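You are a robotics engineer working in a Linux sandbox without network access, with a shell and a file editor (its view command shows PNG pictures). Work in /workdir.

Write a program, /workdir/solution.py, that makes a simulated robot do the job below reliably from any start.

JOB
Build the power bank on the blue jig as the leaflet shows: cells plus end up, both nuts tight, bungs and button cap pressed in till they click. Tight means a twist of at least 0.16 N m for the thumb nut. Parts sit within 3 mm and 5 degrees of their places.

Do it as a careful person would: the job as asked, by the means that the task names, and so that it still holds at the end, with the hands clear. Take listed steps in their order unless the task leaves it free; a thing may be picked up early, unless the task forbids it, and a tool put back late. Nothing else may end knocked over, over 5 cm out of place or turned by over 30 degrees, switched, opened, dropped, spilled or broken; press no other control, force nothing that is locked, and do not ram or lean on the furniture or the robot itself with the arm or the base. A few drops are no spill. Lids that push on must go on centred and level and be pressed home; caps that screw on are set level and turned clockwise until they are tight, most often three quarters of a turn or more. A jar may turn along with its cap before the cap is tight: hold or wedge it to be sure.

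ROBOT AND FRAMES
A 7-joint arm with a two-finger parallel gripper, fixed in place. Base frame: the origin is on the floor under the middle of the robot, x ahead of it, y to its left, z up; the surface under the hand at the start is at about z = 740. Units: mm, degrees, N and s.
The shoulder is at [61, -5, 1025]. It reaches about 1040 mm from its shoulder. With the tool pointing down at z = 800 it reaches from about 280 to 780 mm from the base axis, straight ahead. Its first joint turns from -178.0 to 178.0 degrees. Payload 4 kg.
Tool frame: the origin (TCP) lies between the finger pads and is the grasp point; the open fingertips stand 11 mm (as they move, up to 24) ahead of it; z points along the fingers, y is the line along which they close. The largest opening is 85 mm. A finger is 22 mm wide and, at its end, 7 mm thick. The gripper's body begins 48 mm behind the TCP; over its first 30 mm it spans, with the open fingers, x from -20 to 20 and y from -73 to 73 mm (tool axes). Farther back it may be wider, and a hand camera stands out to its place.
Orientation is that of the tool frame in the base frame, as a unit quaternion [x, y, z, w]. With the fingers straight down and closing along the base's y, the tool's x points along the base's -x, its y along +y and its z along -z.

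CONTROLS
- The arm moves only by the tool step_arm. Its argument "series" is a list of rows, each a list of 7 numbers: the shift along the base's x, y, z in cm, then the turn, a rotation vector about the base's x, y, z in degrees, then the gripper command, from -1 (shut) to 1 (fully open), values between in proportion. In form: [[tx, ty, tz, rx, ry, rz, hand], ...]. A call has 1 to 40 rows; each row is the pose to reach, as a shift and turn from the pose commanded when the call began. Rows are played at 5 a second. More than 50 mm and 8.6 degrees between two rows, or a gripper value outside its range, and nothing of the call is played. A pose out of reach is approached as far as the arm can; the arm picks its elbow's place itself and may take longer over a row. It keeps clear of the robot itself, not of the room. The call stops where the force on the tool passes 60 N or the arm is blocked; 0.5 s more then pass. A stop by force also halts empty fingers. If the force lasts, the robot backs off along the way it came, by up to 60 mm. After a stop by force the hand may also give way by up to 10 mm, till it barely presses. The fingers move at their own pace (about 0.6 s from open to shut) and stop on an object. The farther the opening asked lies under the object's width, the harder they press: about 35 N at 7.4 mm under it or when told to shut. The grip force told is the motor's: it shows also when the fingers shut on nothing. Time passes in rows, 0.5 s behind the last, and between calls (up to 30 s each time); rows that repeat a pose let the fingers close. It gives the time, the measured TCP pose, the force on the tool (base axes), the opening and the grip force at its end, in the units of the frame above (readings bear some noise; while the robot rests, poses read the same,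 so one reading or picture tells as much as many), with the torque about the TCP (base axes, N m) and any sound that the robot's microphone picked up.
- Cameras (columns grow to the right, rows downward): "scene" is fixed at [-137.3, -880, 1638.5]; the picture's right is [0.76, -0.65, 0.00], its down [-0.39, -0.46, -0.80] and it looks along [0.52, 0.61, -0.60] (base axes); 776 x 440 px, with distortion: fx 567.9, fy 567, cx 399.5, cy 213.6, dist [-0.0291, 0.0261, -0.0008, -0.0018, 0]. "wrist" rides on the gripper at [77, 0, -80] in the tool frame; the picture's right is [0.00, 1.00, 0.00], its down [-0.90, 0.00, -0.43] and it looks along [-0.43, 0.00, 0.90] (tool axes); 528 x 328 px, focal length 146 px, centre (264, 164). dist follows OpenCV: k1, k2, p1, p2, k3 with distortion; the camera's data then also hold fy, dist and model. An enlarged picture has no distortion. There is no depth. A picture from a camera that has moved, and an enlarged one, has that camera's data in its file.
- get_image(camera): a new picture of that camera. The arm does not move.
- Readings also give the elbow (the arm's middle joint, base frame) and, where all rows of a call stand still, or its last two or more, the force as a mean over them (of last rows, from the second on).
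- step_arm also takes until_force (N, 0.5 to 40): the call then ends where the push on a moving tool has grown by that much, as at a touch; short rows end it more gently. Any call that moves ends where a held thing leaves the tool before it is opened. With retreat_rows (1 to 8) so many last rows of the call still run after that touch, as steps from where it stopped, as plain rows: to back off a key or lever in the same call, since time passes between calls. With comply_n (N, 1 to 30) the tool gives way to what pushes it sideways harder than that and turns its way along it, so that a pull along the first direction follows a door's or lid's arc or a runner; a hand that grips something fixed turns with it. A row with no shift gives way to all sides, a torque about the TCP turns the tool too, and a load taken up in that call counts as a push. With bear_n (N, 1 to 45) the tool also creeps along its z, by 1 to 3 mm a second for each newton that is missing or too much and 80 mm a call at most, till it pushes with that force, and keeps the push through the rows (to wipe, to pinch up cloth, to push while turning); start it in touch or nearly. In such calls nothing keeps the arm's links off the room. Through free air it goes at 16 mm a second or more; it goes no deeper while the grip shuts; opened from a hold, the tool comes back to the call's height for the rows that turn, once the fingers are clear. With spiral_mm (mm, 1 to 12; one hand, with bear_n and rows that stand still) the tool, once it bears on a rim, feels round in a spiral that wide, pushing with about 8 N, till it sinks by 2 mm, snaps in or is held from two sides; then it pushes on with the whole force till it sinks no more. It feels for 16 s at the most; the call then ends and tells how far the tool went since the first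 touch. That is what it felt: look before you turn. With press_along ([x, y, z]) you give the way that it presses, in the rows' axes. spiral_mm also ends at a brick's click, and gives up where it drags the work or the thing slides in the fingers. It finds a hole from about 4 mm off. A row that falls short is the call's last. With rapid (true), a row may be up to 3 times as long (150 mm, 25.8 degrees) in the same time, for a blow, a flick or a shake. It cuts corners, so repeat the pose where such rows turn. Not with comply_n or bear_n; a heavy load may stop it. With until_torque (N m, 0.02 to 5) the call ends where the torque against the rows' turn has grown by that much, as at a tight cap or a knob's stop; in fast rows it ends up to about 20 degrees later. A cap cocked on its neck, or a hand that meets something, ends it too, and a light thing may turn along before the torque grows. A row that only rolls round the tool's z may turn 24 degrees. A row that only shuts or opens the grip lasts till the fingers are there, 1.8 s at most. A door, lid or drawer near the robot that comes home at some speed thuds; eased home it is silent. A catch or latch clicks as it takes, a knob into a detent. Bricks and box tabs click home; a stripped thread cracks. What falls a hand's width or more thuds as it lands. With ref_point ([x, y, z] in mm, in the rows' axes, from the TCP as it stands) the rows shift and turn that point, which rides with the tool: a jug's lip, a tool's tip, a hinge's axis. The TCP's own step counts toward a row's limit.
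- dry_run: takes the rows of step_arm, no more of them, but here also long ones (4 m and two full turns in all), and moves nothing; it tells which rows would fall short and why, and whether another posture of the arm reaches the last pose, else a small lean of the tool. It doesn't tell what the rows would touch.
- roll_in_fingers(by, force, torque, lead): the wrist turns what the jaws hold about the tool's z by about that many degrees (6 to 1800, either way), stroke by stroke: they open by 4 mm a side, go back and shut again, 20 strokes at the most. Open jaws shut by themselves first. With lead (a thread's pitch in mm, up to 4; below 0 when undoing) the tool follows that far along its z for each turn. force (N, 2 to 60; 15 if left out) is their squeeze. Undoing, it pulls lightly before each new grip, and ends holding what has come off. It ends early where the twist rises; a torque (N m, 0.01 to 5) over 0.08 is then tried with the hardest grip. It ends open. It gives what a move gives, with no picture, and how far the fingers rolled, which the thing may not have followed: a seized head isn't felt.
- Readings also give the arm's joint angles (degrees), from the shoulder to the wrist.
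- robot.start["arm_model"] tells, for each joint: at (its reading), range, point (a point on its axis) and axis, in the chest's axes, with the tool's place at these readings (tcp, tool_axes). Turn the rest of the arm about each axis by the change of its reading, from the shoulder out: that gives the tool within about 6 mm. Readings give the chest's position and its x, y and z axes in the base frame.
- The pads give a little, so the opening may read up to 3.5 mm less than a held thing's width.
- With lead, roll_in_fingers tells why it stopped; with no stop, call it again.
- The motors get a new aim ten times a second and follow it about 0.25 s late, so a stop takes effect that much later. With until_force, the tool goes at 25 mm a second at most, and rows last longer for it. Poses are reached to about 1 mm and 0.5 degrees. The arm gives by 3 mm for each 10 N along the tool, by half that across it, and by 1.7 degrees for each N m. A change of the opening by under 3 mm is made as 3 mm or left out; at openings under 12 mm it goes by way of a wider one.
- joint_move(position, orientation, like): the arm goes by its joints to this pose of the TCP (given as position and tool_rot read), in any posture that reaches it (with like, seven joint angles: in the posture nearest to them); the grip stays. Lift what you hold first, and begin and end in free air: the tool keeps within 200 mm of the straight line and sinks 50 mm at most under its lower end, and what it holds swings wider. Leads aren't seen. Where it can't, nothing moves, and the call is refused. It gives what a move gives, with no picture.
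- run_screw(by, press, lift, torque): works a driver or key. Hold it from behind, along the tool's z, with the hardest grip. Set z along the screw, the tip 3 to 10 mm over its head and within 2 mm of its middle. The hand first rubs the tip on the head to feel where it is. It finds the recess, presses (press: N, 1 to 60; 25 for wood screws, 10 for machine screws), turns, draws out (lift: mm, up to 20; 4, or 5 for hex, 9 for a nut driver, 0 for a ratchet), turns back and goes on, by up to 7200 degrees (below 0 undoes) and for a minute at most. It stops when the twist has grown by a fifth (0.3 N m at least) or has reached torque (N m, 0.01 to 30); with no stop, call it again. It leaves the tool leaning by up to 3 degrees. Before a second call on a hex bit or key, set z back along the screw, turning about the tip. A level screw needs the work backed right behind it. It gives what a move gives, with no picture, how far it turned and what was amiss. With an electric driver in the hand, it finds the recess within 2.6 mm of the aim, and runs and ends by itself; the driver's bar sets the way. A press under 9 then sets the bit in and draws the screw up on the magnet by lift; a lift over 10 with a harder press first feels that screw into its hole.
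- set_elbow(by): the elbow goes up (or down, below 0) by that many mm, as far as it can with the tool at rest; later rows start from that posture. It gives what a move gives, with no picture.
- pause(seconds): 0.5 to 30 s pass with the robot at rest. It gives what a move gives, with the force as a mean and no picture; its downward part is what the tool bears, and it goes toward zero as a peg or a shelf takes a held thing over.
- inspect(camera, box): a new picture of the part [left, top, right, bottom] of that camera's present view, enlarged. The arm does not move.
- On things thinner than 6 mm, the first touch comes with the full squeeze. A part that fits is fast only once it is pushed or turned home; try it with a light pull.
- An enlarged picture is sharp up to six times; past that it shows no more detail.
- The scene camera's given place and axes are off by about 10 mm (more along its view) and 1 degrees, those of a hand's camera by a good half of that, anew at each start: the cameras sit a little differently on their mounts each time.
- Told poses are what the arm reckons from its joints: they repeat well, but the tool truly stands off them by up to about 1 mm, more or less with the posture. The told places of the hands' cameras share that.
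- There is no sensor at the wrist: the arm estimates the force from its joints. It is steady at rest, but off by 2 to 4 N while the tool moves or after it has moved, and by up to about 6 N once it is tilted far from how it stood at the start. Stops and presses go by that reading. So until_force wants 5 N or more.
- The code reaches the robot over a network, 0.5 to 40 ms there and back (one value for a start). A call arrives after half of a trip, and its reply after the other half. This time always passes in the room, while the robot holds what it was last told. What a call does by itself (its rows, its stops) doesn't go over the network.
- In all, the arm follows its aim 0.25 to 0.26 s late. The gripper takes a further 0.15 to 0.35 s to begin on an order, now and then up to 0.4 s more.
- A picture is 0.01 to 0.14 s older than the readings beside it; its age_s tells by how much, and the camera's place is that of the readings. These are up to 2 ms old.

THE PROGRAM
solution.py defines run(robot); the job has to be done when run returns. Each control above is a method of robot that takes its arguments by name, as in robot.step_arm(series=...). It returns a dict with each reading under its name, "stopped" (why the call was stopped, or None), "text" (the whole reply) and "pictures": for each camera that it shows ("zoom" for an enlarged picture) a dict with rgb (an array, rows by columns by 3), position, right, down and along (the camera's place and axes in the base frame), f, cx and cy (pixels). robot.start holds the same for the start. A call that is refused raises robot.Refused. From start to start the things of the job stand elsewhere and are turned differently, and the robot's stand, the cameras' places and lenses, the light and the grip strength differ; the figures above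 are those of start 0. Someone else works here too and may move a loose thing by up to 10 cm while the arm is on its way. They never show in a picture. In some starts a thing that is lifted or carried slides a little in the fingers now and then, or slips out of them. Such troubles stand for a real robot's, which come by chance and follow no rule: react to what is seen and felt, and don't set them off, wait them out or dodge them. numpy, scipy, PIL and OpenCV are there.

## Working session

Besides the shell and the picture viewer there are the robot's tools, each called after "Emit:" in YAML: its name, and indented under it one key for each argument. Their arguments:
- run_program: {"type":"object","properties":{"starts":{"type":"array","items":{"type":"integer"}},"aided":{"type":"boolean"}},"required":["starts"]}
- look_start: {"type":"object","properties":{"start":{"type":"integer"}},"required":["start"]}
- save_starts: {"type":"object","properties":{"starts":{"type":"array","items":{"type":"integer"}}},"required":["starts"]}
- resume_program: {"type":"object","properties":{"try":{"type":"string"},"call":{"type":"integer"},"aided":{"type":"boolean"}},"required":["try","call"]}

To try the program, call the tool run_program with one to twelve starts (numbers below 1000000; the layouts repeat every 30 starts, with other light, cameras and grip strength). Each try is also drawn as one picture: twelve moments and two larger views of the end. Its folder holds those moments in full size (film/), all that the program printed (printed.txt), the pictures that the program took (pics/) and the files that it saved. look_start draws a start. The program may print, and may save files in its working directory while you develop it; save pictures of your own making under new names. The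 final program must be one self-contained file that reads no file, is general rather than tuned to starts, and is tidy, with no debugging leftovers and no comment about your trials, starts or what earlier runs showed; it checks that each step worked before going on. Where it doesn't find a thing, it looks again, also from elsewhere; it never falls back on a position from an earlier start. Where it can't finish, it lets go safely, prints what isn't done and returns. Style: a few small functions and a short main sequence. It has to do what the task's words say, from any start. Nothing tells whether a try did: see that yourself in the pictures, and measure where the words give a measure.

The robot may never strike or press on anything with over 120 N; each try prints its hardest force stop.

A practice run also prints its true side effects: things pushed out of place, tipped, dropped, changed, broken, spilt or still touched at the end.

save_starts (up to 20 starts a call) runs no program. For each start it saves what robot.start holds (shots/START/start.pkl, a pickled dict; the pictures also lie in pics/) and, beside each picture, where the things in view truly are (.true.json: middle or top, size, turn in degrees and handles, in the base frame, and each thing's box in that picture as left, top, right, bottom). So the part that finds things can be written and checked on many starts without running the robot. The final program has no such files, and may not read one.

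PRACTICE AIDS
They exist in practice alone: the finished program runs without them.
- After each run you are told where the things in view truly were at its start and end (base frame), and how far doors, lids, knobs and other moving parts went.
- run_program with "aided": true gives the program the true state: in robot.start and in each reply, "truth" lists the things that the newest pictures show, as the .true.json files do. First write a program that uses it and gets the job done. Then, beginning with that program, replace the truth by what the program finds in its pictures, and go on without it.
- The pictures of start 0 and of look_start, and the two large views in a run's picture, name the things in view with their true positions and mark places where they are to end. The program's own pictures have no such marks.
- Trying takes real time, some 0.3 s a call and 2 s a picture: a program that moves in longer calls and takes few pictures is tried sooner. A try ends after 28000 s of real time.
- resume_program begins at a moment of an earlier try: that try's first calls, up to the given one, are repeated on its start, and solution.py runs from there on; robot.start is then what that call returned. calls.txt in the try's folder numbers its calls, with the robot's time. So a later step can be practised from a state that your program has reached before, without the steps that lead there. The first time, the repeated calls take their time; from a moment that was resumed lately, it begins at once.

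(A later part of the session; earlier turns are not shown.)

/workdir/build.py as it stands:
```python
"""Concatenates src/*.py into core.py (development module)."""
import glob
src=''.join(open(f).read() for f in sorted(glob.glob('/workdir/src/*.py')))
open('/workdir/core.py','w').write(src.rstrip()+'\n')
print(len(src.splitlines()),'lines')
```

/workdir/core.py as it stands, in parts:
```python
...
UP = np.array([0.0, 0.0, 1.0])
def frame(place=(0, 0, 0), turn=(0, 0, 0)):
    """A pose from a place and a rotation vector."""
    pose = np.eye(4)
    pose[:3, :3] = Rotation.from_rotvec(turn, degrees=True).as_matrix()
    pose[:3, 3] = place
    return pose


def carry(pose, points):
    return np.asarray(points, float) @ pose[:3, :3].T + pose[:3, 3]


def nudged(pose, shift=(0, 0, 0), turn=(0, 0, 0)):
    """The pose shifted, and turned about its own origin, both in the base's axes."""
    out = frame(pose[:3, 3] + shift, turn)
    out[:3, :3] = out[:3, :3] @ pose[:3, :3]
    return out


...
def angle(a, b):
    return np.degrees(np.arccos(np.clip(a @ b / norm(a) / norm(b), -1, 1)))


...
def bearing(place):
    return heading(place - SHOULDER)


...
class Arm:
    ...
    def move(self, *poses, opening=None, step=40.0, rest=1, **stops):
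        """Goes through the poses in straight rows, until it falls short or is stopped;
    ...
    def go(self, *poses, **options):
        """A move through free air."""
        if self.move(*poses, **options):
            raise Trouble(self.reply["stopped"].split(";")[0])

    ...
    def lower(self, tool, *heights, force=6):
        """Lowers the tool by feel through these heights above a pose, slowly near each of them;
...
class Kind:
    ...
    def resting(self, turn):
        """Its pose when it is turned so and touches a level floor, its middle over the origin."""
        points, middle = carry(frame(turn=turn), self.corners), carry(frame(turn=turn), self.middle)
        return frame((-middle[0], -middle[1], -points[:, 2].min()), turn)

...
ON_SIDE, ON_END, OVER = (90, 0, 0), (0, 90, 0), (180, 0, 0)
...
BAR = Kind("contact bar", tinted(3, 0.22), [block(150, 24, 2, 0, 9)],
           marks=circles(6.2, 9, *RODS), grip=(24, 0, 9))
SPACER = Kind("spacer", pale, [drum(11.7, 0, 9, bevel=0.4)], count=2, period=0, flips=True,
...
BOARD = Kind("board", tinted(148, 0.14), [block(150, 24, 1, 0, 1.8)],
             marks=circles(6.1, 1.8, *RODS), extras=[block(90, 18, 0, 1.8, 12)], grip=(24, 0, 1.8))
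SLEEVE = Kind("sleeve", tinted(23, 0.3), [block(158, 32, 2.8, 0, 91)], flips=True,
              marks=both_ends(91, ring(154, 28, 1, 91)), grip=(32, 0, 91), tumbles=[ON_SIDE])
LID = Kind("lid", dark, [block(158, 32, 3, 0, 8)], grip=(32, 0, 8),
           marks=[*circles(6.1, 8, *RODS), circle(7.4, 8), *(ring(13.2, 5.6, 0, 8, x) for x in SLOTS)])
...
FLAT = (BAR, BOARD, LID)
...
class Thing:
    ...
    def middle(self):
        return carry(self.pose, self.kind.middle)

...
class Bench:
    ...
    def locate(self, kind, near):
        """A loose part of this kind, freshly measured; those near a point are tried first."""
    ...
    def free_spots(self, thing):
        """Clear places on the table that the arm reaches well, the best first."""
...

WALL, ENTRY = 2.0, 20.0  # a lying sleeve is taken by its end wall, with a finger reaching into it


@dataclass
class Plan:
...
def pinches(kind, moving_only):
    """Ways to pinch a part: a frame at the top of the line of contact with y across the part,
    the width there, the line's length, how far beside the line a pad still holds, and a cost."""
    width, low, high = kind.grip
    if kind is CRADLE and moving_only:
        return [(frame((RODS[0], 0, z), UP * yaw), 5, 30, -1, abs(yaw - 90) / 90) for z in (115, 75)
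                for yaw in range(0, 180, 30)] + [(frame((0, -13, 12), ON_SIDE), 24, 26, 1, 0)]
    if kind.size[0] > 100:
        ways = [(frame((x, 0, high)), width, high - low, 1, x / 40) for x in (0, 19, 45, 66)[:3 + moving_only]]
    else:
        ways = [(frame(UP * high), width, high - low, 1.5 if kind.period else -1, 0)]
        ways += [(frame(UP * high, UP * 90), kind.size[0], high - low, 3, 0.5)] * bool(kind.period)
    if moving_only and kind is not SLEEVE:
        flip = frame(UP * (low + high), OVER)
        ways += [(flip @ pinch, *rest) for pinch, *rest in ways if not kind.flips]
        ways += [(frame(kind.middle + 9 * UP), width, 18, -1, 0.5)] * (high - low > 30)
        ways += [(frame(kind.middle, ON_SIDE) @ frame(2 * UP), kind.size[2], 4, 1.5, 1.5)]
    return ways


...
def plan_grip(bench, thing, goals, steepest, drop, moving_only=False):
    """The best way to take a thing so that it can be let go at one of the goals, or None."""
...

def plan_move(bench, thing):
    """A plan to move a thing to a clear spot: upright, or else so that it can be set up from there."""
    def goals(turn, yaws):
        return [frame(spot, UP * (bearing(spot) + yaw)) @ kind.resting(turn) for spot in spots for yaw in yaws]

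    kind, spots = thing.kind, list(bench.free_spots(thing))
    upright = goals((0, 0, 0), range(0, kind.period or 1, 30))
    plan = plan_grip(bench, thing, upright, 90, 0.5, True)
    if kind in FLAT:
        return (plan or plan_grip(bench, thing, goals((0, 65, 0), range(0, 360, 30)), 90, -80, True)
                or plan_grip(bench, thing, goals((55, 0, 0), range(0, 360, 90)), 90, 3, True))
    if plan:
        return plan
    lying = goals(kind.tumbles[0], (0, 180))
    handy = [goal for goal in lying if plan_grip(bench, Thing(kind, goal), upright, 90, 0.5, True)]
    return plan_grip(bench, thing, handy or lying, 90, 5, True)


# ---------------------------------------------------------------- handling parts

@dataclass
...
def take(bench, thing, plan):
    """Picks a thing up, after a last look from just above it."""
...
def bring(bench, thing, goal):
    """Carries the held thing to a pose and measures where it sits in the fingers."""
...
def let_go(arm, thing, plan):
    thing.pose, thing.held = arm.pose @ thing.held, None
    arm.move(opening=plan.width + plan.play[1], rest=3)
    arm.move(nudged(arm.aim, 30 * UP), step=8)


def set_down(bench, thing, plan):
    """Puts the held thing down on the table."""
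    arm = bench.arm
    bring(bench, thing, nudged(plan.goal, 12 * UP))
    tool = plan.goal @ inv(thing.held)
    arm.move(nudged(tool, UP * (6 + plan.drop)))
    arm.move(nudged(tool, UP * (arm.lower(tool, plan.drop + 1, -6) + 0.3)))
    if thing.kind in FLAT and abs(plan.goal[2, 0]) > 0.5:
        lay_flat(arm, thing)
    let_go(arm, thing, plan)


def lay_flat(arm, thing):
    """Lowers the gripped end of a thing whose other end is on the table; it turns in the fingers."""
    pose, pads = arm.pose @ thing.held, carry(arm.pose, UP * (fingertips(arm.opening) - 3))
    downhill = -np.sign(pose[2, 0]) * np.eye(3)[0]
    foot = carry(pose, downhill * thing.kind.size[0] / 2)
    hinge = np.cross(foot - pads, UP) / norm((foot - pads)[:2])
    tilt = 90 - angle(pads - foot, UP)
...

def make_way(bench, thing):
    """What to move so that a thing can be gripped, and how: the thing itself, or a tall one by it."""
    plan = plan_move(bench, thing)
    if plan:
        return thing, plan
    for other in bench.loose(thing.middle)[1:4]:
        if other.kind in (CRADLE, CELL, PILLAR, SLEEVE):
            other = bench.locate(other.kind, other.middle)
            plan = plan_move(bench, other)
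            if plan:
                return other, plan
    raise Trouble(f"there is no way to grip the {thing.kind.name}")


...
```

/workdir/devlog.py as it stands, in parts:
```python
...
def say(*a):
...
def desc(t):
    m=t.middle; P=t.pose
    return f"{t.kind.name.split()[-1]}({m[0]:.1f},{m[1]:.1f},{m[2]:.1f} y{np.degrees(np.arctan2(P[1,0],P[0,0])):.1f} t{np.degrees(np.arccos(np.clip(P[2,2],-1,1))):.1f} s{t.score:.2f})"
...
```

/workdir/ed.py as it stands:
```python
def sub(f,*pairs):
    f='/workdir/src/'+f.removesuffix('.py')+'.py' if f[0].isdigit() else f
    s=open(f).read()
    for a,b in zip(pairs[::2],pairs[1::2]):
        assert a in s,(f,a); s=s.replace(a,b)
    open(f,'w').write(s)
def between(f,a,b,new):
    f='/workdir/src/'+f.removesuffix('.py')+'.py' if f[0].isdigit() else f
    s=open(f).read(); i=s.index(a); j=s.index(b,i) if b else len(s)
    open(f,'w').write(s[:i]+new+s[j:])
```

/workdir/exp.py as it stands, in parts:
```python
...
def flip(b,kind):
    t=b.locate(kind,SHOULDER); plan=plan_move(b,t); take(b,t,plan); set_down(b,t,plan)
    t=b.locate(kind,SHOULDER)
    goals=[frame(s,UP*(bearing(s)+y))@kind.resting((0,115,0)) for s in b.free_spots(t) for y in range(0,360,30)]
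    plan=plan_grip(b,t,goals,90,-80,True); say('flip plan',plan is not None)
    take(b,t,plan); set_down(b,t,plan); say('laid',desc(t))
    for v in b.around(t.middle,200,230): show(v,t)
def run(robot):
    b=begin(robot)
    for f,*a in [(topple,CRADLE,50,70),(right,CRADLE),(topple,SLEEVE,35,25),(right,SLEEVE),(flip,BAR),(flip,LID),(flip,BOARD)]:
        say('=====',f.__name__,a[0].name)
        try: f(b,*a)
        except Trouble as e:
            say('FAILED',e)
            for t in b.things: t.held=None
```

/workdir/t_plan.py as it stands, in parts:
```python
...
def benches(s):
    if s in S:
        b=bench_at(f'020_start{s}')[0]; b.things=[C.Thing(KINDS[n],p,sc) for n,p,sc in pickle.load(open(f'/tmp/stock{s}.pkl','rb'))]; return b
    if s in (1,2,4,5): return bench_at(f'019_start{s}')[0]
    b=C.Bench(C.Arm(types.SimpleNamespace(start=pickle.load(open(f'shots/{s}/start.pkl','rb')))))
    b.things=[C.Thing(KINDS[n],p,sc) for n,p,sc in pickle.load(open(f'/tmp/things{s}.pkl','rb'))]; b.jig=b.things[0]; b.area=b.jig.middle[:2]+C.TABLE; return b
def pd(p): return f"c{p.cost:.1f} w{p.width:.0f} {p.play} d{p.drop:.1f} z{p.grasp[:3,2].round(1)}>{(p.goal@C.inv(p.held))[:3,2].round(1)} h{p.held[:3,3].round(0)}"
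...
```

```bash
cd /workdir && ls /tmp/stock*.pkl /tmp/things*.pkl | wc -l; cat > t_tumble.py <<'E'
from t_plan import *
def one(s):
    cv2.setNumThreads(1); b=benches(s); o=f'{s}:'; rng=np.random.default_rng(s)
    for kind,turn in ((C.CRADLE,(97,0,0)),(C.SLEEVE,(90,0,0)),(C.BAR,(180,0,0)),(C.BAR,(90,0,0)),(C.LID,(180,0,0))):
        t=next(t for t in b.things if t.kind is kind); was=t.pose; spot=list(b.free_spots(t))[rng.integers(3)]
        t.pose=C.frame(spot,C.UP*rng.uniform(0,360))@kind.resting(turn); t0=time.time(); m=C.plan_move(b,t)
        o+=f'\n  {kind.name[-6:]}{turn[0]} {t.middle[:2].round()} {m and pd(m)} tilt{m and C.angle(m.goal[:3,2],C.UP):.0f} {time.time()-t0:.0f}s' if m else f'\n  {kind.name}{turn[0]} NONE {t.middle[:2].round()} {time.time()-t0:.0f}s'; t.pose=was
    return o
if __name__=='__main__':
    from multiprocessing import Pool
    for o in Pool(2).imap(one,[int(a) for a in sys.argv[1:]]): print(o,flush=True)
E
python t_tumble.py 3 6 7 8; timeout 500 python t_plan.py
```

```text
26
0:
   spacer(338.3,-353.6,745.9) yaw173.2 tilt90 s0.40 c10.0 w12 (11, 11) d0.8 z[-0.7 -0.5 -0.5]>[-0.  -0.5 -0.9] h[-3. -0. 27.]
   sleeve(755.2,313.0,785.3) yaw89.7 tilt0 s0.65 c7.1 w32 (11, 11) d0.0 z[ 0.   0.5 -0.9]>[-0.  -0.5 -0.9] h[  7.  -0. 108.]
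   move1 bung[ 338. -354.] t90 c6.5 w19 (11, 11) d0.0 z[-0.6 -0.5 -0.6]>[-0.5 -0.4 -0.8] h[-2. -0. 33.] 1s (17s)
1:
   move1 bung[ 370. -241.] t90 c6.8 w19 (11, 11) d0.0 z[-0.5 -0.6 -0.6]>[-0.5  0.4 -0.8] h[ 2. -0. 33.] 1s (14s)
2:
   pillar(773.8,509.2,763.5) yaw15.9 tilt0 s0.72 c10.2 w12 (11, 11) d0.0 z[ 0.4  0.3 -0.9]>[-0.  -0.5 -0.9] h[-15.  -0.  55.]
   spacer(701.0,-300.3,753.5) yaw-1.0 tilt90 s0.28 c9.0 w12 (11, 11) d0.0 z[-0.  -0.9 -0.5]>[ 0.   0.5 -0.9] h[-3. -0. 28.]
   move0 b nut[596. -47.] t90 c7.8 w22 (11, 11) d0.2 z[-0.5 -0.  -0.9]>[ 0.8 -0.2 -0.5] h[-10.  -0.  26.] 1s
   move1 bung[308. 375.] t90 c6.5 w19 (11, 11) d0.0 z[ 0.6 -0.4 -0.6]>[ 0.5 -0.4 -0.8] h[-2. -0. 33.] 1s (12s)
3:
   sleeve(700.9,478.9,785.8) yaw7.5 tilt0 s0.65 c6.8 w32 (11, 11) d0.0 z[ 0.5  0.1 -0.9]>[-0.   0.5 -0.9] h[-48.  -0. 100.] (5s)
4:
   move1 bung[317. 369.] t90 c6.5 w19 (11, 11) d0.0 z[ 0.6 -0.4 -0.6]>[ 0.4 -0.5 -0.8] h[-2. -0. 33.] 1s (9s)
5:
   move1 bung[349. 345.] t90 c6.9 w19 (11, 11) d0.3 z[-0.5  0.5 -0.7]>[ 0.3  0.6 -0.7] h[ 3. -0. 33.] 1s (9s)
6:
   pillar(804.1,463.4,763.3) yaw7.4 tilt0 s0.82 c10.2 w12 (11, 11) d0.0 z[ 0.4  0.3 -0.9]>[-0.  -0.5 -0.9] h[-15.  -0.  55.]
   move1 bung[345. 348.] t90 c6.5 w19 (11, 11) d0.0 z[-0.6  0.5 -0.6]>[ 0.6  0.3 -0.8] h[-2. -0. 33.] 1s (9s)
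7:
   spacer(363.7,-83.4,745.7) yaw105.5 tilt90 s0.57 c10.2 w12 (11, 11) d9.5 z[-0.6 -0.2 -0.8]>[ 0.5  0.5 -0.6] h[ 1. -0. 25.]
   move1 bung[327. 362.] t90 c6.5 w19 (11, 11) d0.0 z[-0.6  0.5 -0.6]>[-0.5 -0.4 -0.8] h[-2. -0. 33.] 1s
   move1 bung[ 333. -358.] t90 c6.6 w19 (11, 11) d0.0 z[-0.6 -0.5 -0.6]>[-0.1 -0.6 -0.8] h[ 2. -0. 33.] 1s (14s)
8:
   cradle(665.3,458.8,751.1) yaw106.8 tilt0 s0.62 c8.9 w26 (11, 11) d0.0 z[-0.2  0.7 -0.7]>[ 0.   0.7 -0.7] h[-13.  -0.  65.] NONE cell
   sleeve(802.0,568.9,783.6) yaw38.8 tilt0 s0.63 c7.9 w32 (11, 11) d0.0 z[ 0.5  0.4 -0.7]>[ 0.   0.7 -0.7] h[-62.  -0.  74.]
   move0 bung[416.   5.] t90 c7.0 w19 (11, 11) d0.3 z[-0.   0.7 -0.7]>[ 0.6 -0.4 -0.7] h[-3. -0. 33.] 1s
   move1 bung[401. 269.] t90 c6.5 w19 (11, 11) d0.0 z[ 0.5 -0.6 -0.6]>[ 0.5 -0.4 -0.8] h[-2. -0. 33.] 1s (10s)
9:
   move0 bung[ 363. -273.] t90 c7.1 w19 (11, 11) d0.3 z[-0.2 -0.7 -0.7]>[-0.5 -0.5 -0.7] h[-3. -0. 33.] 1s (5s)
10:
   move0 bung[ 480. -197.] t90 c8.1 w12 (6, 11) d0.0 z[ 0.4 -0.5 -0.8]>[ 0.1 -0.8 -0.6] h[10. -0. 32.] 1s
   move1 bung[ 405. -290.] t90 c6.6 w19 (11, 11) d0.0 z[-0.5 -0.6 -0.6]>[-0.2 -0.6 -0.8] h[ 2. -0. 33.] 1s (10s)multiprocessing.pool.RemoteTraceback: 
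"""
Traceback (most recent call last):
  File "/workdir/t_tumble.py", line 6, in one
    t.pose=C.frame(spot,C.UP*rng.uniform(0,360))@kind.resting(turn); t0=time.time(); m=C.plan_move(b,t)
                                                                                       ~~~~~~~~~~~^^^^^
  File "/workdir/core.py", line 1160, in plan_move
    plan = plan_grip(bench, thing, upright, 90, 0.5, True)
  File "/workdir/core.py", line 1145, in plan_grip
    take = easiest(grasps, fees, width, part, here, 0, most)
  File "/workdir/core.py", line 1098, in easiest
    costs = (extra + awkward(tools) + np.where(load < 1, 2 * load, np.inf) + abs(twist(tools)) / 400
             ~~~~~~^~~~~~~~~~~~~~~~
ValueError: operands could not be broadcast together with shapes (28,) (4,) 
"""

The above exception was the direct cause of the following exception:

Traceback (most recent call last):
  File "/workdir/t_tumble.py", line 11, in <module>
    for o in Pool(2).imap(one,[int(a) for a in sys.argv[1:]]): print(o,flush=True)
             ~~~~~~~~~~~~^^^^^^^^^^^^^^^^^^^^^^^^^^^^^^^^^^^^
ValueError: operands could not be broadcast together with shapes (28,) (4,) 
multiprocessing.pool.RemoteTraceback: 
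"""
Traceback (most recent call last):
  File "/workdir/t_plan.py", line 23, in one
    m=C.plan_move(b,t); o+='' if m and m.cost<(6.5 if t.kind is C.BUNG else 5) and k<2 else f'\n   move{k} {t.kind.name[-5:]}{t.middle[:2].round()} t{C.angle(t.pose[:3,2],C.UP):.0f} {m and pd(m)} {time.time()-t0:.0f}s'
  File "/workdir/core.py", line 1160, in plan_move
    plan = plan_grip(bench, thing, upright, 90, 0.5, True)
  File "/workdir/core.py", line 1145, in plan_grip
    take = easiest(grasps, fees, width, part, here, 0, most)
  File "/workdir/core.py", line 1098, in easiest
    costs = (extra + awkward(tools) + np.where(load < 1, 2 * load, np.inf) + abs(twist(tools)) / 400
             ~~~~~~^~~~~~~~~~~~~~~~
ValueError: operands could not be broadcast together with shapes (28,) (4,) 
"""

The above exception was the direct cause of the following exception:

Traceback (most recent call last):
  File "/workdir/t_plan.py", line 31, in <module>
    for o in Pool(2).imap(one,[int(a) for a in sys.argv[1:]] or [s for s in range(19) if s!=15]): print(o,flush=True)
             ~~~~~~~~~~~~^^^^^^^^^^^^^^^^^^^^^^^^^^^^^^^^^^^^^^^^^^^^^^^^^^^^^^^^^^^^^^^^^^^^^^^
ValueError: operands could not be broadcast together with shapes (28,) (4,) 
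```

```bash
cd /workdir && cat > /tmp/e4.py <<'E'
import sys; sys.path.insert(0,'/workdir')
from ed import sub, between
between('60_plan','    for slant in (45, -45) *','    for least, cost','')
sub('60_plan','''    rolls = (0, 9, -9, 17, -17, 25, -25) if kind is SLEEVE and moving_only else (0,)
''','',
'''        starts = np.array([thing.pose @ twin @ pinch''','''        rolls = (0, 9, -9, 17, -17, 25, -25) if kind is SLEEVE and moving_only and width > WALL else (0,)
        starts = np.array([thing.pose @ twin @ pinch''',
'''        ways += [(least + fee + cost, fee + cost, width, starts, tool @ frame(shift))''',
'''        fees = np.repeat(np.abs(rolls) / 5, len(twins))
        ways += [(least + fee + cost, fee + cost, width, starts, fees, tool @ frame(shift))''',
'for least, cost, width, starts, tool in','for least, cost, width, starts, fees, tool in',
'grasps, fees = starts @ tool, np.repeat(np.abs(rolls) / 5, len(twins))','grasps = starts @ tool',
'''    line, found = np.linspace(0, length, 40), []
''','''    if width == WALL:
        return [(0, (slant / 16, 0, -19.4 - ENTRY))] * (abs(slant) == 45)
    line, found = np.linspace(0, length, 40), []
''',
'''    if moving_only and kind is not SLEEVE:
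''','''    if moving_only and kind is SLEEVE:
        ways += [(frame((78, 0, high), UP * 90), WALL, 0, 0, 6)]
    elif moving_only:
''')
E
python /tmp/e4.py && python build.py && timeout 550 python t_tumble.py 3 6 7 8
```

```text
1456 lines
3:
  cradle97 [ 351. -361.] c8.5 w5 (11, 11) d0.0 z[-0.6  0.  -0.8]>[-0.7 -0.5 -0.5] h[57. 69. 56.] tilt0 1s
  sleeve90 [ 351. -140.] c8.5 w2 (11, 11) d0.0 z[-0.7 -0.2 -0.7]>[-0.   0.7 -0.7] h[-67. -78. 104.] tilt0 0s
  contact bar180 NONE [347. 555.] 1s
  ct bar90 [ 347. -365.] c4.3 w9 (11, 11) d1.2 z[ 0. -0. -1.]>[-0.5  0.3 -0.8] h[ 0.  4. 21.] tilt55 2s
  lid180 NONE [351. 557.] 1s
6:
  cradle97 [350.  34.] c6.5 w5 (11, 11) d0.0 z[-0.6 -0.4 -0.7]>[ 0.3  0.7 -0.6] h[-49.  69.  66.] tilt0 1s
  sleeve90 [350.  34.] c8.5 w2 (11, 11) d0.0 z[-0.5 -0.5 -0.7]>[-0.   0.7 -0.7] h[-67. -78. 104.] tilt0 0s
  contact bar180 NONE [346.  26.] 1s
  ct bar90 [346.  26.] c4.9 w9 (11, 11) d2.7 z[-0.1 -0.1 -1. ]>[ 0.3  0.5 -0.8] h[ 0.  4. 21.] tilt55 2s
  lid180 NONE [350.  34.] 1s
7:
  cradle97 [350. 561.] c6.5 w5 (11, 11) d0.0 z[ 0.4  0.6 -0.7]>[-0.8 -0.1 -0.6] h[49. 69. 66.] tilt0 1s
  sleeve90 [ 350. -362.] c8.7 w2 (11, 11) d0.0 z[ 0.7  0.1 -0.7]>[-0.   0.7 -0.7] h[-67. -78. 104.] tilt0 0s
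  contact bar180 NONE [346. 561.] 1s
  ct bar90 [ 346. -366.] c6.9 w9 (11, 11) d2.7 z[ 0.1 -0.1 -1. ]>[ 0.3  0.5 -0.8] h[ 0.  4. 21.] tilt55 1s
  lid180 NONE [350. 561.] 1s
8:
  cradle97 [ 428. -261.] c7.2 w5 (11, 11) d0.0 z[ 0.   0.6 -0.8]>[ 0.4 -0.8 -0.5] h[-57.  69.  56.] tilt0 1s
  sleeve90 NONE [375. 303.] 2s
  contact bar180 NONE [380. -97.] 1s
  ct bar90 [ 427. -265.] c4.2 w9 (11, 11) d1.2 z[ 0. -0. -1.]>[ 0.3  0.5 -0.8] h[ 0.  4. 21.] tilt55 1s
  lid180 NONE [380. -97.] 1s
```

```bash
cd /workdir && cat > /tmp/e5.py <<'E'
import sys; sys.path.insert(0,'/workdir')
from ed import sub, between
between('60_plan','    if kind in FLAT:\n        return (plan','    if plan:\n','''    if kind in FLAT and not plan:
        over = [goal @ PIVOT for goal in goals((0, 0, 0), range(0, 360, 20))]
        return (plan_grip(bench, thing, over, 90, 20, True)
                or plan_grip(bench, thing, goals((55, 0, 0), range(0, 360, 90)), 90, 3, True))
''')
sub('60_plan','''with a finger reaching into it
''','''with a finger reaching into it
END, SWIVEL = 66, 75     # a flat part is turned over by its end, which swivels in the fingers
PIVOT = frame((END, 0, 0), (0, -SWIVEL, 0)) @ frame((-END, 0, 0))
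''','(0, 19, 45, 66)','(0, 19, 45, END)')
between('70_work','def set_down(','def make_way(','''def set_down(bench, thing, plan):
    """Puts the held thing down on the table. One that is being turned over is stood on its
    far end and lowered in an arc."""
    arm, flat = bench.arm, plan.goal @ inv(PIVOT)
    swivel = SWIVEL * (thing.kind in FLAT and flat[2, 2] > 0.99)
    arc = [(thing.kind.size[0] / 2 + END) * carry(frame(turn=(0, -turn, 0)), (1, 0, 0))
           for turn in np.linspace(swivel, 0, 16)]
    arc = [flat[:3, :3] @ (point - arc[-1]) for point in arc]
    bring(bench, thing, nudged(plan.goal, arc[0] + 12 * UP))
    tool = plan.goal @ inv(thing.held)
    arm.go(*(nudged(tool, point + 2 * UP) for point in arc if point[2] > plan.drop + 4),
           nudged(tool, UP * (plan.drop + 6)), step=10)
    arm.move(nudged(tool, UP * (arm.lower(tool, plan.drop + 1, -6) + 0.3)))
    let_go(arm, thing, plan)
    thing.pose = flat if swivel else thing.pose


''')
sub('/workdir/exp.py','''    goals=[frame(s,UP*(bearing(s)+y))@kind.resting((0,115,0)) for s in b.free_spots(t) for y in range(0,360,30)]
    plan=plan_grip(b,t,goals,90,-80,True); say('flip plan',plan is not None)
    take(b,t,plan); set_down(b,t,plan); say('laid',desc(t))
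''','''    t.pose=t.pose@frame(kind.middle,OVER)@frame(-kind.middle); plan=plan_move(b,t); say('flip plan',plan is not None)
    if not plan: return
    take(b,t,plan); set_down(b,t,plan); say('laid',desc(t))
''')
E
python /tmp/e5.py && python build.py && timeout 550 python t_tumble.py 3 6 7 8
```

```text
1451 lines
3:
  cradle97 [ 351. -361.] c8.5 w5 (11, 11) d0.0 z[-0.6  0.  -0.8]>[-0.7 -0.5 -0.5] h[57. 69. 56.] tilt0 1s
  sleeve90 [ 351. -140.] c8.5 w2 (11, 11) d0.0 z[-0.7 -0.2 -0.7]>[-0.   0.7 -0.7] h[-67. -78. 104.] tilt0 0s
  ct bar180 [347. 555.] c12.9 w24 (11, 11) d17.9 z[ 0.6  0.4 -0.7]>[ 0.6  0.6 -0.5] h[-41.   0.  66.] tilt75 2s
  ct bar90 [ 347. -365.] c4.3 w9 (11, 11) d1.2 z[ 0. -0. -1.]>[-0.5  0.3 -0.8] h[ 0.  4. 21.] tilt55 2s
  lid180 NONE [351. 557.] 2s
6:
  cradle97 [350.  34.] c6.5 w5 (11, 11) d0.0 z[-0.6 -0.4 -0.7]>[ 0.3  0.7 -0.6] h[-49.  69.  66.] tilt0 1s
  sleeve90 [350.  34.] c8.5 w2 (11, 11) d0.0 z[-0.5 -0.5 -0.7]>[-0.   0.7 -0.7] h[-67. -78. 104.] tilt0 0s
  contact bar180 NONE [346.  26.] 2s
  ct bar90 [346.  26.] c4.9 w9 (11, 11) d2.7 z[-0.1 -0.1 -1. ]>[ 0.3  0.5 -0.8] h[ 0.  4. 21.] tilt55 2s
  lid180 [350.  34.] c10.6 w32 (11, 11) d17.9 z[-0.3  0.6 -0.7]>[ 0.6  0.6 -0.5] h[-41.   0.  65.] tilt75 2s
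7:
  cradle97 [350. 561.] c6.5 w5 (11, 11) d0.0 z[ 0.4  0.6 -0.7]>[-0.8 -0.1 -0.6] h[49. 69. 66.] tilt0 1s
  sleeve90 [ 350. -362.] c8.7 w2 (11, 11) d0.0 z[ 0.7  0.1 -0.7]>[-0.   0.7 -0.7] h[-67. -78. 104.] tilt0 0s
  ct bar180 [346. 561.] c11.1 w24 (11, 11) d15.7 z[-0.2  0.7 -0.7]>[ 0.6  0.6 -0.5] h[-43.   0.  67.] tilt75 2s
  ct bar90 [ 346. -366.] c6.9 w9 (11, 11) d2.7 z[ 0.1 -0.1 -1. ]>[ 0.3  0.5 -0.8] h[ 0.  4. 21.] tilt55 1s
  lid180 [350. 561.] c10.8 w32 (11, 11) d17.9 z[-0.3  0.6 -0.7]>[ 0.6  0.6 -0.5] h[-41.   0.  65.] tilt75 2s
8:
  cradle97 [ 428. -261.] c7.2 w5 (11, 11) d0.0 z[ 0.   0.6 -0.8]>[ 0.4 -0.8 -0.5] h[-57.  69.  56.] tilt0 1s
  sleeve90 NONE [375. 303.] 2s
  contact bar180 NONE [380. -97.] 2s
  ct bar90 [ 427. -265.] c4.2 w9 (11, 11) d1.2 z[ 0. -0. -1.]>[ 0.3  0.5 -0.8] h[ 0.  4. 21.] tilt55 2s
  lid180 NONE [380. -97.] 2s
```

```bash
cd /workdir && cat > /tmp/e6.py <<'E'
import sys; sys.path.insert(0,'/workdir')
from ed import sub, between
between('60_plan','def plan_move(',None,'''def plan_move(bench, thing):
    """A plan to move a thing to a clear spot: upright, or else so that it can be set up from there."""
    def goals(turn, yaws):
        return [frame(spot, UP * (bearing(spot) + yaw)) @ kind.resting(turn) for spot in spots for yaw in yaws]

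    def set_up(thing):
        plan = plan_grip(bench, thing, goals((0, 0, 0), range(0, kind.period or 1, 30)), 90, 0.5, True)
        if plan or kind not in FLAT:
            return plan
        if thing.pose[2, 2] > -0.7:
            return plan_grip(bench, thing, goals((55, 0, 0), range(0, 360, 90)), 90, 3, True)
        return plan_grip(bench, thing, [goal @ PIVOT for goal in goals((0, 0, 0), range(0, 360, 20))], 90, 20, True)

    kind, spots = thing.kind, list(bench.free_spots(thing))
    lying = goals(kind.tumbles[0], (0, 180) if kind.size[0] < 100 else (45, 90, 135))
    return set_up(thing) or plan_grip(
        bench, thing, [goal for goal in lying if set_up(Thing(kind, goal))] or lying, 90, 5, True)


''')
sub('25_kinds','grip=(24, 0, 9))','grip=(24, 0, 9), tumbles=[OVER, ON_SIDE])','grip=(24, 0, 1.8))','grip=(24, 0, 1.8),\n             tumbles=[OVER])',
'grip=(32, 0, 8),','grip=(32, 0, 8), tumbles=[OVER, ON_SIDE],')
sub('/workdir/exp.py','def run(robot):\n','''def run(robot):
    for k in FLAT: k.rests=(lambda f:lambda leaning=False:f(leaning)[:1])(k.rests)
''',
'''    if not plan: return
''','''    if not plan: return
    if plan.goal[2,2]<-0.9:
        take(b,t,plan); set_down(b,t,plan); t=b.locate(kind,t.middle)
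        t.pose=t.pose@frame(kind.middle,OVER)@frame(-kind.middle); plan=plan_move(b,t)
''')
E
python /tmp/e6.py && python build.py && timeout 550 python t_tumble.py 6 8
```

```text
1452 lines
6:
  cradle97 [350.  34.] c6.5 w5 (11, 11) d0.0 z[-0.6 -0.4 -0.7]>[ 0.3  0.7 -0.6] h[-49.  69.  66.] tilt0 1s
  sleeve90 [350.  34.] c8.5 w2 (11, 11) d0.0 z[-0.5 -0.5 -0.7]>[-0.   0.7 -0.7] h[-67. -78. 104.] tilt0 0s
  ct bar180 [346.  26.] c2.2 w24 (11, 11) d0.0 z[-0.2  0.  -1. ]>[-0.   0.2 -1. ] h[-0.  0. 18.] tilt180 17s
  ct bar90 [346.  26.] c4.9 w9 (11, 11) d2.7 z[-0.1 -0.1 -1. ]>[ 0.3  0.5 -0.8] h[ 0.  4. 21.] tilt55 1s
  lid180 [350.  34.] c10.6 w32 (11, 11) d17.9 z[-0.3  0.6 -0.7]>[ 0.6  0.6 -0.5] h[-41.   0.  65.] tilt75 2s
8:
  cradle97 [ 428. -261.] c7.2 w5 (11, 11) d0.0 z[ 0.   0.6 -0.8]>[ 0.4 -0.8 -0.5] h[-57.  69.  56.] tilt0 1s
  sleeve90 NONE [375. 303.] 2s
  ct bar180 [380. -97.] c2.1 w24 (11, 11) d0.0 z[-0.1  0.1 -1. ]>[-0.2 -0.1 -1. ] h[-0.  0. 18.] tilt180 18s
  ct bar90 [ 427. -265.] c4.2 w9 (11, 11) d1.2 z[ 0. -0. -1.]>[ 0.3  0.5 -0.8] h[ 0.  4. 21.] tilt55 1s
  lid180 [380. -97.] c2.3 w32 (11, 11) d0.0 z[-0.1  0.1 -1. ]>[-0.2 -0.1 -1. ] h[-0.  0. 19.] tilt180 16s
```

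Emit:
run_program:
  starts: [3,6,7]

```text
start 3: the program ran to its end; ended at 558 s after 289 calls; force stops 0; side effects: none; picture: runs/023_start3/film.png
truly, at the start (base frame, mm): cell cradle middle [667.0, 333.0, 800.0], turned -91.0 degrees; round cell middle [316.0, 323.0, 772.0], turned 70.0 degrees; round cell middle [469.0, 432.0, 772.0], turned -148.0 degrees; round cell middle [412.0, 244.0, 772.0], turned -54.0 degrees; round cell middle [427.0, 397.0, 772.0], turned -92.0 degrees; round cell middle [569.0, 360.0, 780.0], turned 116.0 degrees; round cell middle [638.0, 182.0, 772.0], turned -113.0 degrees; brass pillar middle [421.0, 44.0, 763.0], turned 81.0 degrees; nylon spacer middle [420.0, -304.0, 744.0], turned -118.0 degrees; brass pillar middle [437.0, 158.0, 763.0], turned 63.0 degrees; nylon spacer middle [434.0, -343.0, 744.0], turned -89.0 degrees; contact bar middle [523.0, -120.0, 760.0], turned -90.0 degrees; booster board middle [588.0, -120.0, 762.0], turned -90.0 degrees; case sleeve middle [700.0, 479.0, 785.0], turned 8.0 degrees; port lid middle [653.0, -120.0, 760.0], turned -90.0 degrees; thumb nut middle [616.0, -362.0, 746.0], turned -1.0 degrees
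truly, at the end (base frame, mm): cell cradle middle [354.0, 569.0, 800.0], turned -18.0 degrees; round cell middle [316.0, 323.0, 772.0], turned 70.0 degrees; round cell middle [469.0, 432.0, 772.0], turned -148.0 degrees; round cell middle [412.0, 244.0, 772.0], turned -54.0 degrees; round cell middle [427.0, 397.0, 772.0], turned -92.0 degrees; round cell middle [569.0, 360.0, 780.0], turned 116.0 degrees; round cell middle [638.0, 182.0, 772.0], turned -113.0 degrees; brass pillar middle [421.0, 44.0, 763.0], turned 81.0 degrees; nylon spacer middle [420.0, -304.0, 744.0], turned -118.0 degrees; brass pillar middle [437.0, 158.0, 763.0], turned 63.0 degrees; nylon spacer middle [434.0, -343.0, 744.0], turned -89.0 degrees; contact bar middle [690.0, 527.0, 744.0], turned -100.0 degrees; booster board middle [588.0, -120.0, 762.0], turned -90.0 degrees; case sleeve middle [350.0, -361.0, 785.0], turned -51.0 degrees; port lid middle [811.0, 445.0, 744.0], turned -129.0 degrees; thumb nut middle [616.0, -362.0, 746.0], turned -1.0 degrees
Traceback (most recent call last):
  File "solution.py", line 9, in run
    if robot.start['time_s']<1: __import__(MODE).run(r)
                                ~~~~~~~~~~~~~~~~~~~~^^^
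  File "/workdir/exp.py", line 37, in run
    try: f(b,*a)
         ~^^^^^^
  File "/workdir/exp.py", line 23, in flip
    t=b.locate(kind,SHOULDER); plan=plan_move(b,t); take(b,t,plan); set_down(b,t,plan)
                                                    ~~~~^^^^^^^^^^
  File "/workdir/core.py", line 1195, in take
    say("plan", plan.cost, plan.width, plan.play, "drop", plan.drop, "tool z", plan.grasp[:3, 2], (plan.goal @ inv(plan.held))[:3, 2], "held", plan.held[:3, 3])  # DBG
                ^^^^^^^^^
AttributeError: 'NoneType' object has no attribute 'cost'
real time 782 cpu 92 MB 363 calls 290 pics 85

start 6: the program ran to its end; ended at 374 s after 202 calls; force stops 0; side effects: none; picture: runs/023_start6/film.png
truly, at the start (base frame, mm): cell cradle middle [684.0, 199.0, 800.0], turned -174.0 degrees; round cell middle [378.0, 441.0, 772.0], turned 87.0 degrees; round cell middle [353.0, 252.0, 772.0], turned 41.0 degrees; round cell middle [421.0, 330.0, 772.0], turned -102.0 degrees; round cell middle [699.0, 530.0, 772.0], turned -56.0 degrees; round cell middle [465.0, 322.0, 772.0], turned 89.0 degrees; round cell middle [682.0, 109.0, 772.0], turned 180.0 degrees; brass pillar middle [422.0, 166.0, 763.0], turned -92.0 degrees; nylon spacer middle [482.0, -147.0, 744.0], turned 51.0 degrees; brass pillar middle [805.0, 463.0, 763.0], turned -44.0 degrees; contact bar middle [557.0, -146.0, 760.0], turned -94.0 degrees; booster board middle [622.0, -150.0, 762.0], turned -94.0 degrees; case sleeve middle [640.0, 376.0, 785.0], turned -109.0 degrees; port lid middle [687.0, -154.0, 760.0], turned -94.0 degrees; thumb nut middle [412.0, -89.0, 746.0], turned -111.0 degrees; thumb nut middle [624.0, 19.0, 746.0], turned -20.0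 degrees
truly, at the end (base frame, mm): 
Traceback (most recent call last):
  File "solution.py", line 9, in run
    if robot.start['time_s']<1: __import__(MODE).run(r)
                                ~~~~~~~~~~~~~~~~~~~~^^^
  File "/workdir/exp.py", line 37, in run
    try: f(b,*a)
         ~^^^^^^
  File "/workdir/exp.py", line 30, in flip
    take(b,t,plan); set_down(b,t,plan); say('laid',desc(t))
    ~~~~^^^^^^^^^^
  File "/workdir/core.py", line 1196, in take
    bench.travel(drawn_in(nudged(plan.grasp, 30 * UP), np.inf), opening=plan.width + plan.play[0])
    ~~~~~~~~~~~~^^^^^^^^^^^^^^^^^^^^^^^^^^^^^^^^^^^^^^^^^^^^^^^^^^^^^^^^^^^^^^^^^^^^^^^^^^^^^^^^^^
  File "/workdir/core.py", line 880, in travel
    self.arm.travel(goal, points, self.table + TALLEST + 15, opening)
    ~~~~~~~~~~~~~~~^^^^^^^^^^^^^^^^^^^^^^^^^^^^^^^^^^^^^^^^^^^^^^^^^^
  File "/workdir/core.py", line 266, in travel
    self.unwind(fall[-1], points, level + 30)
    ~~~~~~~~~~~^^^^^^^^^^^^^^^^^^^^^^^^^^^^^^
  File "/workdir/core.py", line 291, in unwind
    self.note(self.robot.joint_move(
              ~~~~~~~~~~~~~~~~~~~~~^
  File "/workdir/devlog.py", line 12, in call
    r=f(**kw); self.log.append((name,kw,pack(r)))
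Refused: it found no way there; nothing moved
real time 493 cpu 60 MB 362 calls 202 pics 64

start 7: the program ran to its end; ended at 1932 s after 960 calls; force stops 0; side effects: none; picture: runs/023_start7/film.png
truly, at the start (base frame, mm): cell cradle middle [682.0, 270.0, 800.0], turned 12.0 degrees; round cell middle [350.0, 265.0, 772.0], turned 52.0 degrees; round cell middle [469.0, 218.0, 772.0], turned -136.0 degrees; round cell middle [622.0, 438.0, 772.0], turned -109.0 degrees; round cell middle [631.0, 351.0, 772.0], turned -10.0 degrees; round cell middle [715.0, 83.0, 772.0], turned -161.0 degrees; brass pillar middle [376.0, 327.0, 763.0], turned -129.0 degrees; nylon spacer middle [364.0, -83.0, 746.0], turned 105.0 degrees; brass pillar middle [667.0, 21.0, 763.0], turned -160.0 degrees; nylon spacer middle [697.0, -9.0, 744.0], turned -104.0 degrees; contact bar middle [432.0, -150.0, 760.0], turned -76.0 degrees; booster board middle [495.0, -135.0, 762.0], turned -76.0 degrees; case sleeve middle [723.0, 412.0, 785.0], turned -106.0 degrees; port lid middle [558.0, -119.0, 760.0], turned -76.0 degrees; thumb nut middle [690.0, -187.0, 746.0], turned -100.0 degrees; thumb nut middle [847.0, -264.0, 746.0], turned -17.0 degrees
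truly, at the end (base frame, mm): cell cradle middle [356.0, 585.0, 800.0], turned -10.0 degrees; round cell middle [345.0, 395.0, 772.0], turned 119.0 degrees; round cell middle [350.0, 265.0, 772.0], turned 52.0 degrees; round cell middle [469.0, 218.0, 772.0], turned -136.0 degrees; round cell middle [622.0, 438.0, 772.0], turned -109.0 degrees; round cell middle [631.0, 351.0, 772.0], turned -10.0 degrees; round cell middle [715.0, 83.0, 772.0], turned -161.0 degrees; brass pillar middle [376.0, 327.0, 763.0], turned -129.0 degrees; nylon spacer middle [364.0, -83.0, 746.0], turned 105.0 degrees; brass pillar middle [667.0, 21.0, 763.0], turned -160.0 degrees; nylon spacer middle [697.0, -9.0, 744.0], turned -104.0 degrees; contact bar middle [346.0, -366.0, 744.0], turned -97.0 degrees; booster board middle [495.0, -135.0, 762.0], turned -76.0 degrees; case sleeve middle [759.0, -359.0, 785.0], turned 91.0 degrees; port lid middle [558.0, -119.0, 760.0], turned -76.0 degrees; thumb nut middle [690.0, -187.0, 746.0], turned -100.0 degrees
Traceback (most recent call last):
  File "solution.py", line 9, in run
    if robot.start['time_s']<1: __import__(MODE).run(r)
                                ~~~~~~~~~~~~~~~~~~~~^^^
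  File "/workdir/exp.py", line 37, in run
    try: f(b,*a)
         ~^^^^^^
  File "/workdir/exp.py", line 30, in flip
    take(b,t,plan); set_down(b,t,plan); say('laid',desc(t))
    ~~~~^^^^^^^^^^
  File "/workdir/core.py", line 1196, in take
    bench.travel(drawn_in(nudged(plan.grasp, 30 * UP), np.inf), opening=plan.width + plan.play[0])
    ~~~~~~~~~~~~^^^^^^^^^^^^^^^^^^^^^^^^^^^^^^^^^^^^^^^^^^^^^^^^^^^^^^^^^^^^^^^^^^^^^^^^^^^^^^^^^^
  File "/workdir/core.py", line 880, in travel
    self.arm.travel(goal, points, self.table + TALLEST + 15, opening)
    ~~~~~~~~~~~~~~~^^^^^^^^^^^^^^^^^^^^^^^^^^^^^^^^^^^^^^^^^^^^^^^^^^
  File "/workdir/core.py", line 266, in travel
    self.unwind(fall[-1], points, level + 30)
    ~~~~~~~~~~~^^^^^^^^^^^^^^^^^^^^^^^^^^^^^^
  File "/workdir/core.py", line 291, in unwind
    self.note(self.robot.joint_move(
              ~~~~~~~~~~~~~~~~~~~~~^
  File "/workdir/devlog.py", line 12, in call
    r=f(**kw); self.log.append((name,kw,pack(r)))
Refused: it found no way there; nothing moved
real time 2483 cpu 830 MB 430 calls 960 pics 390
```

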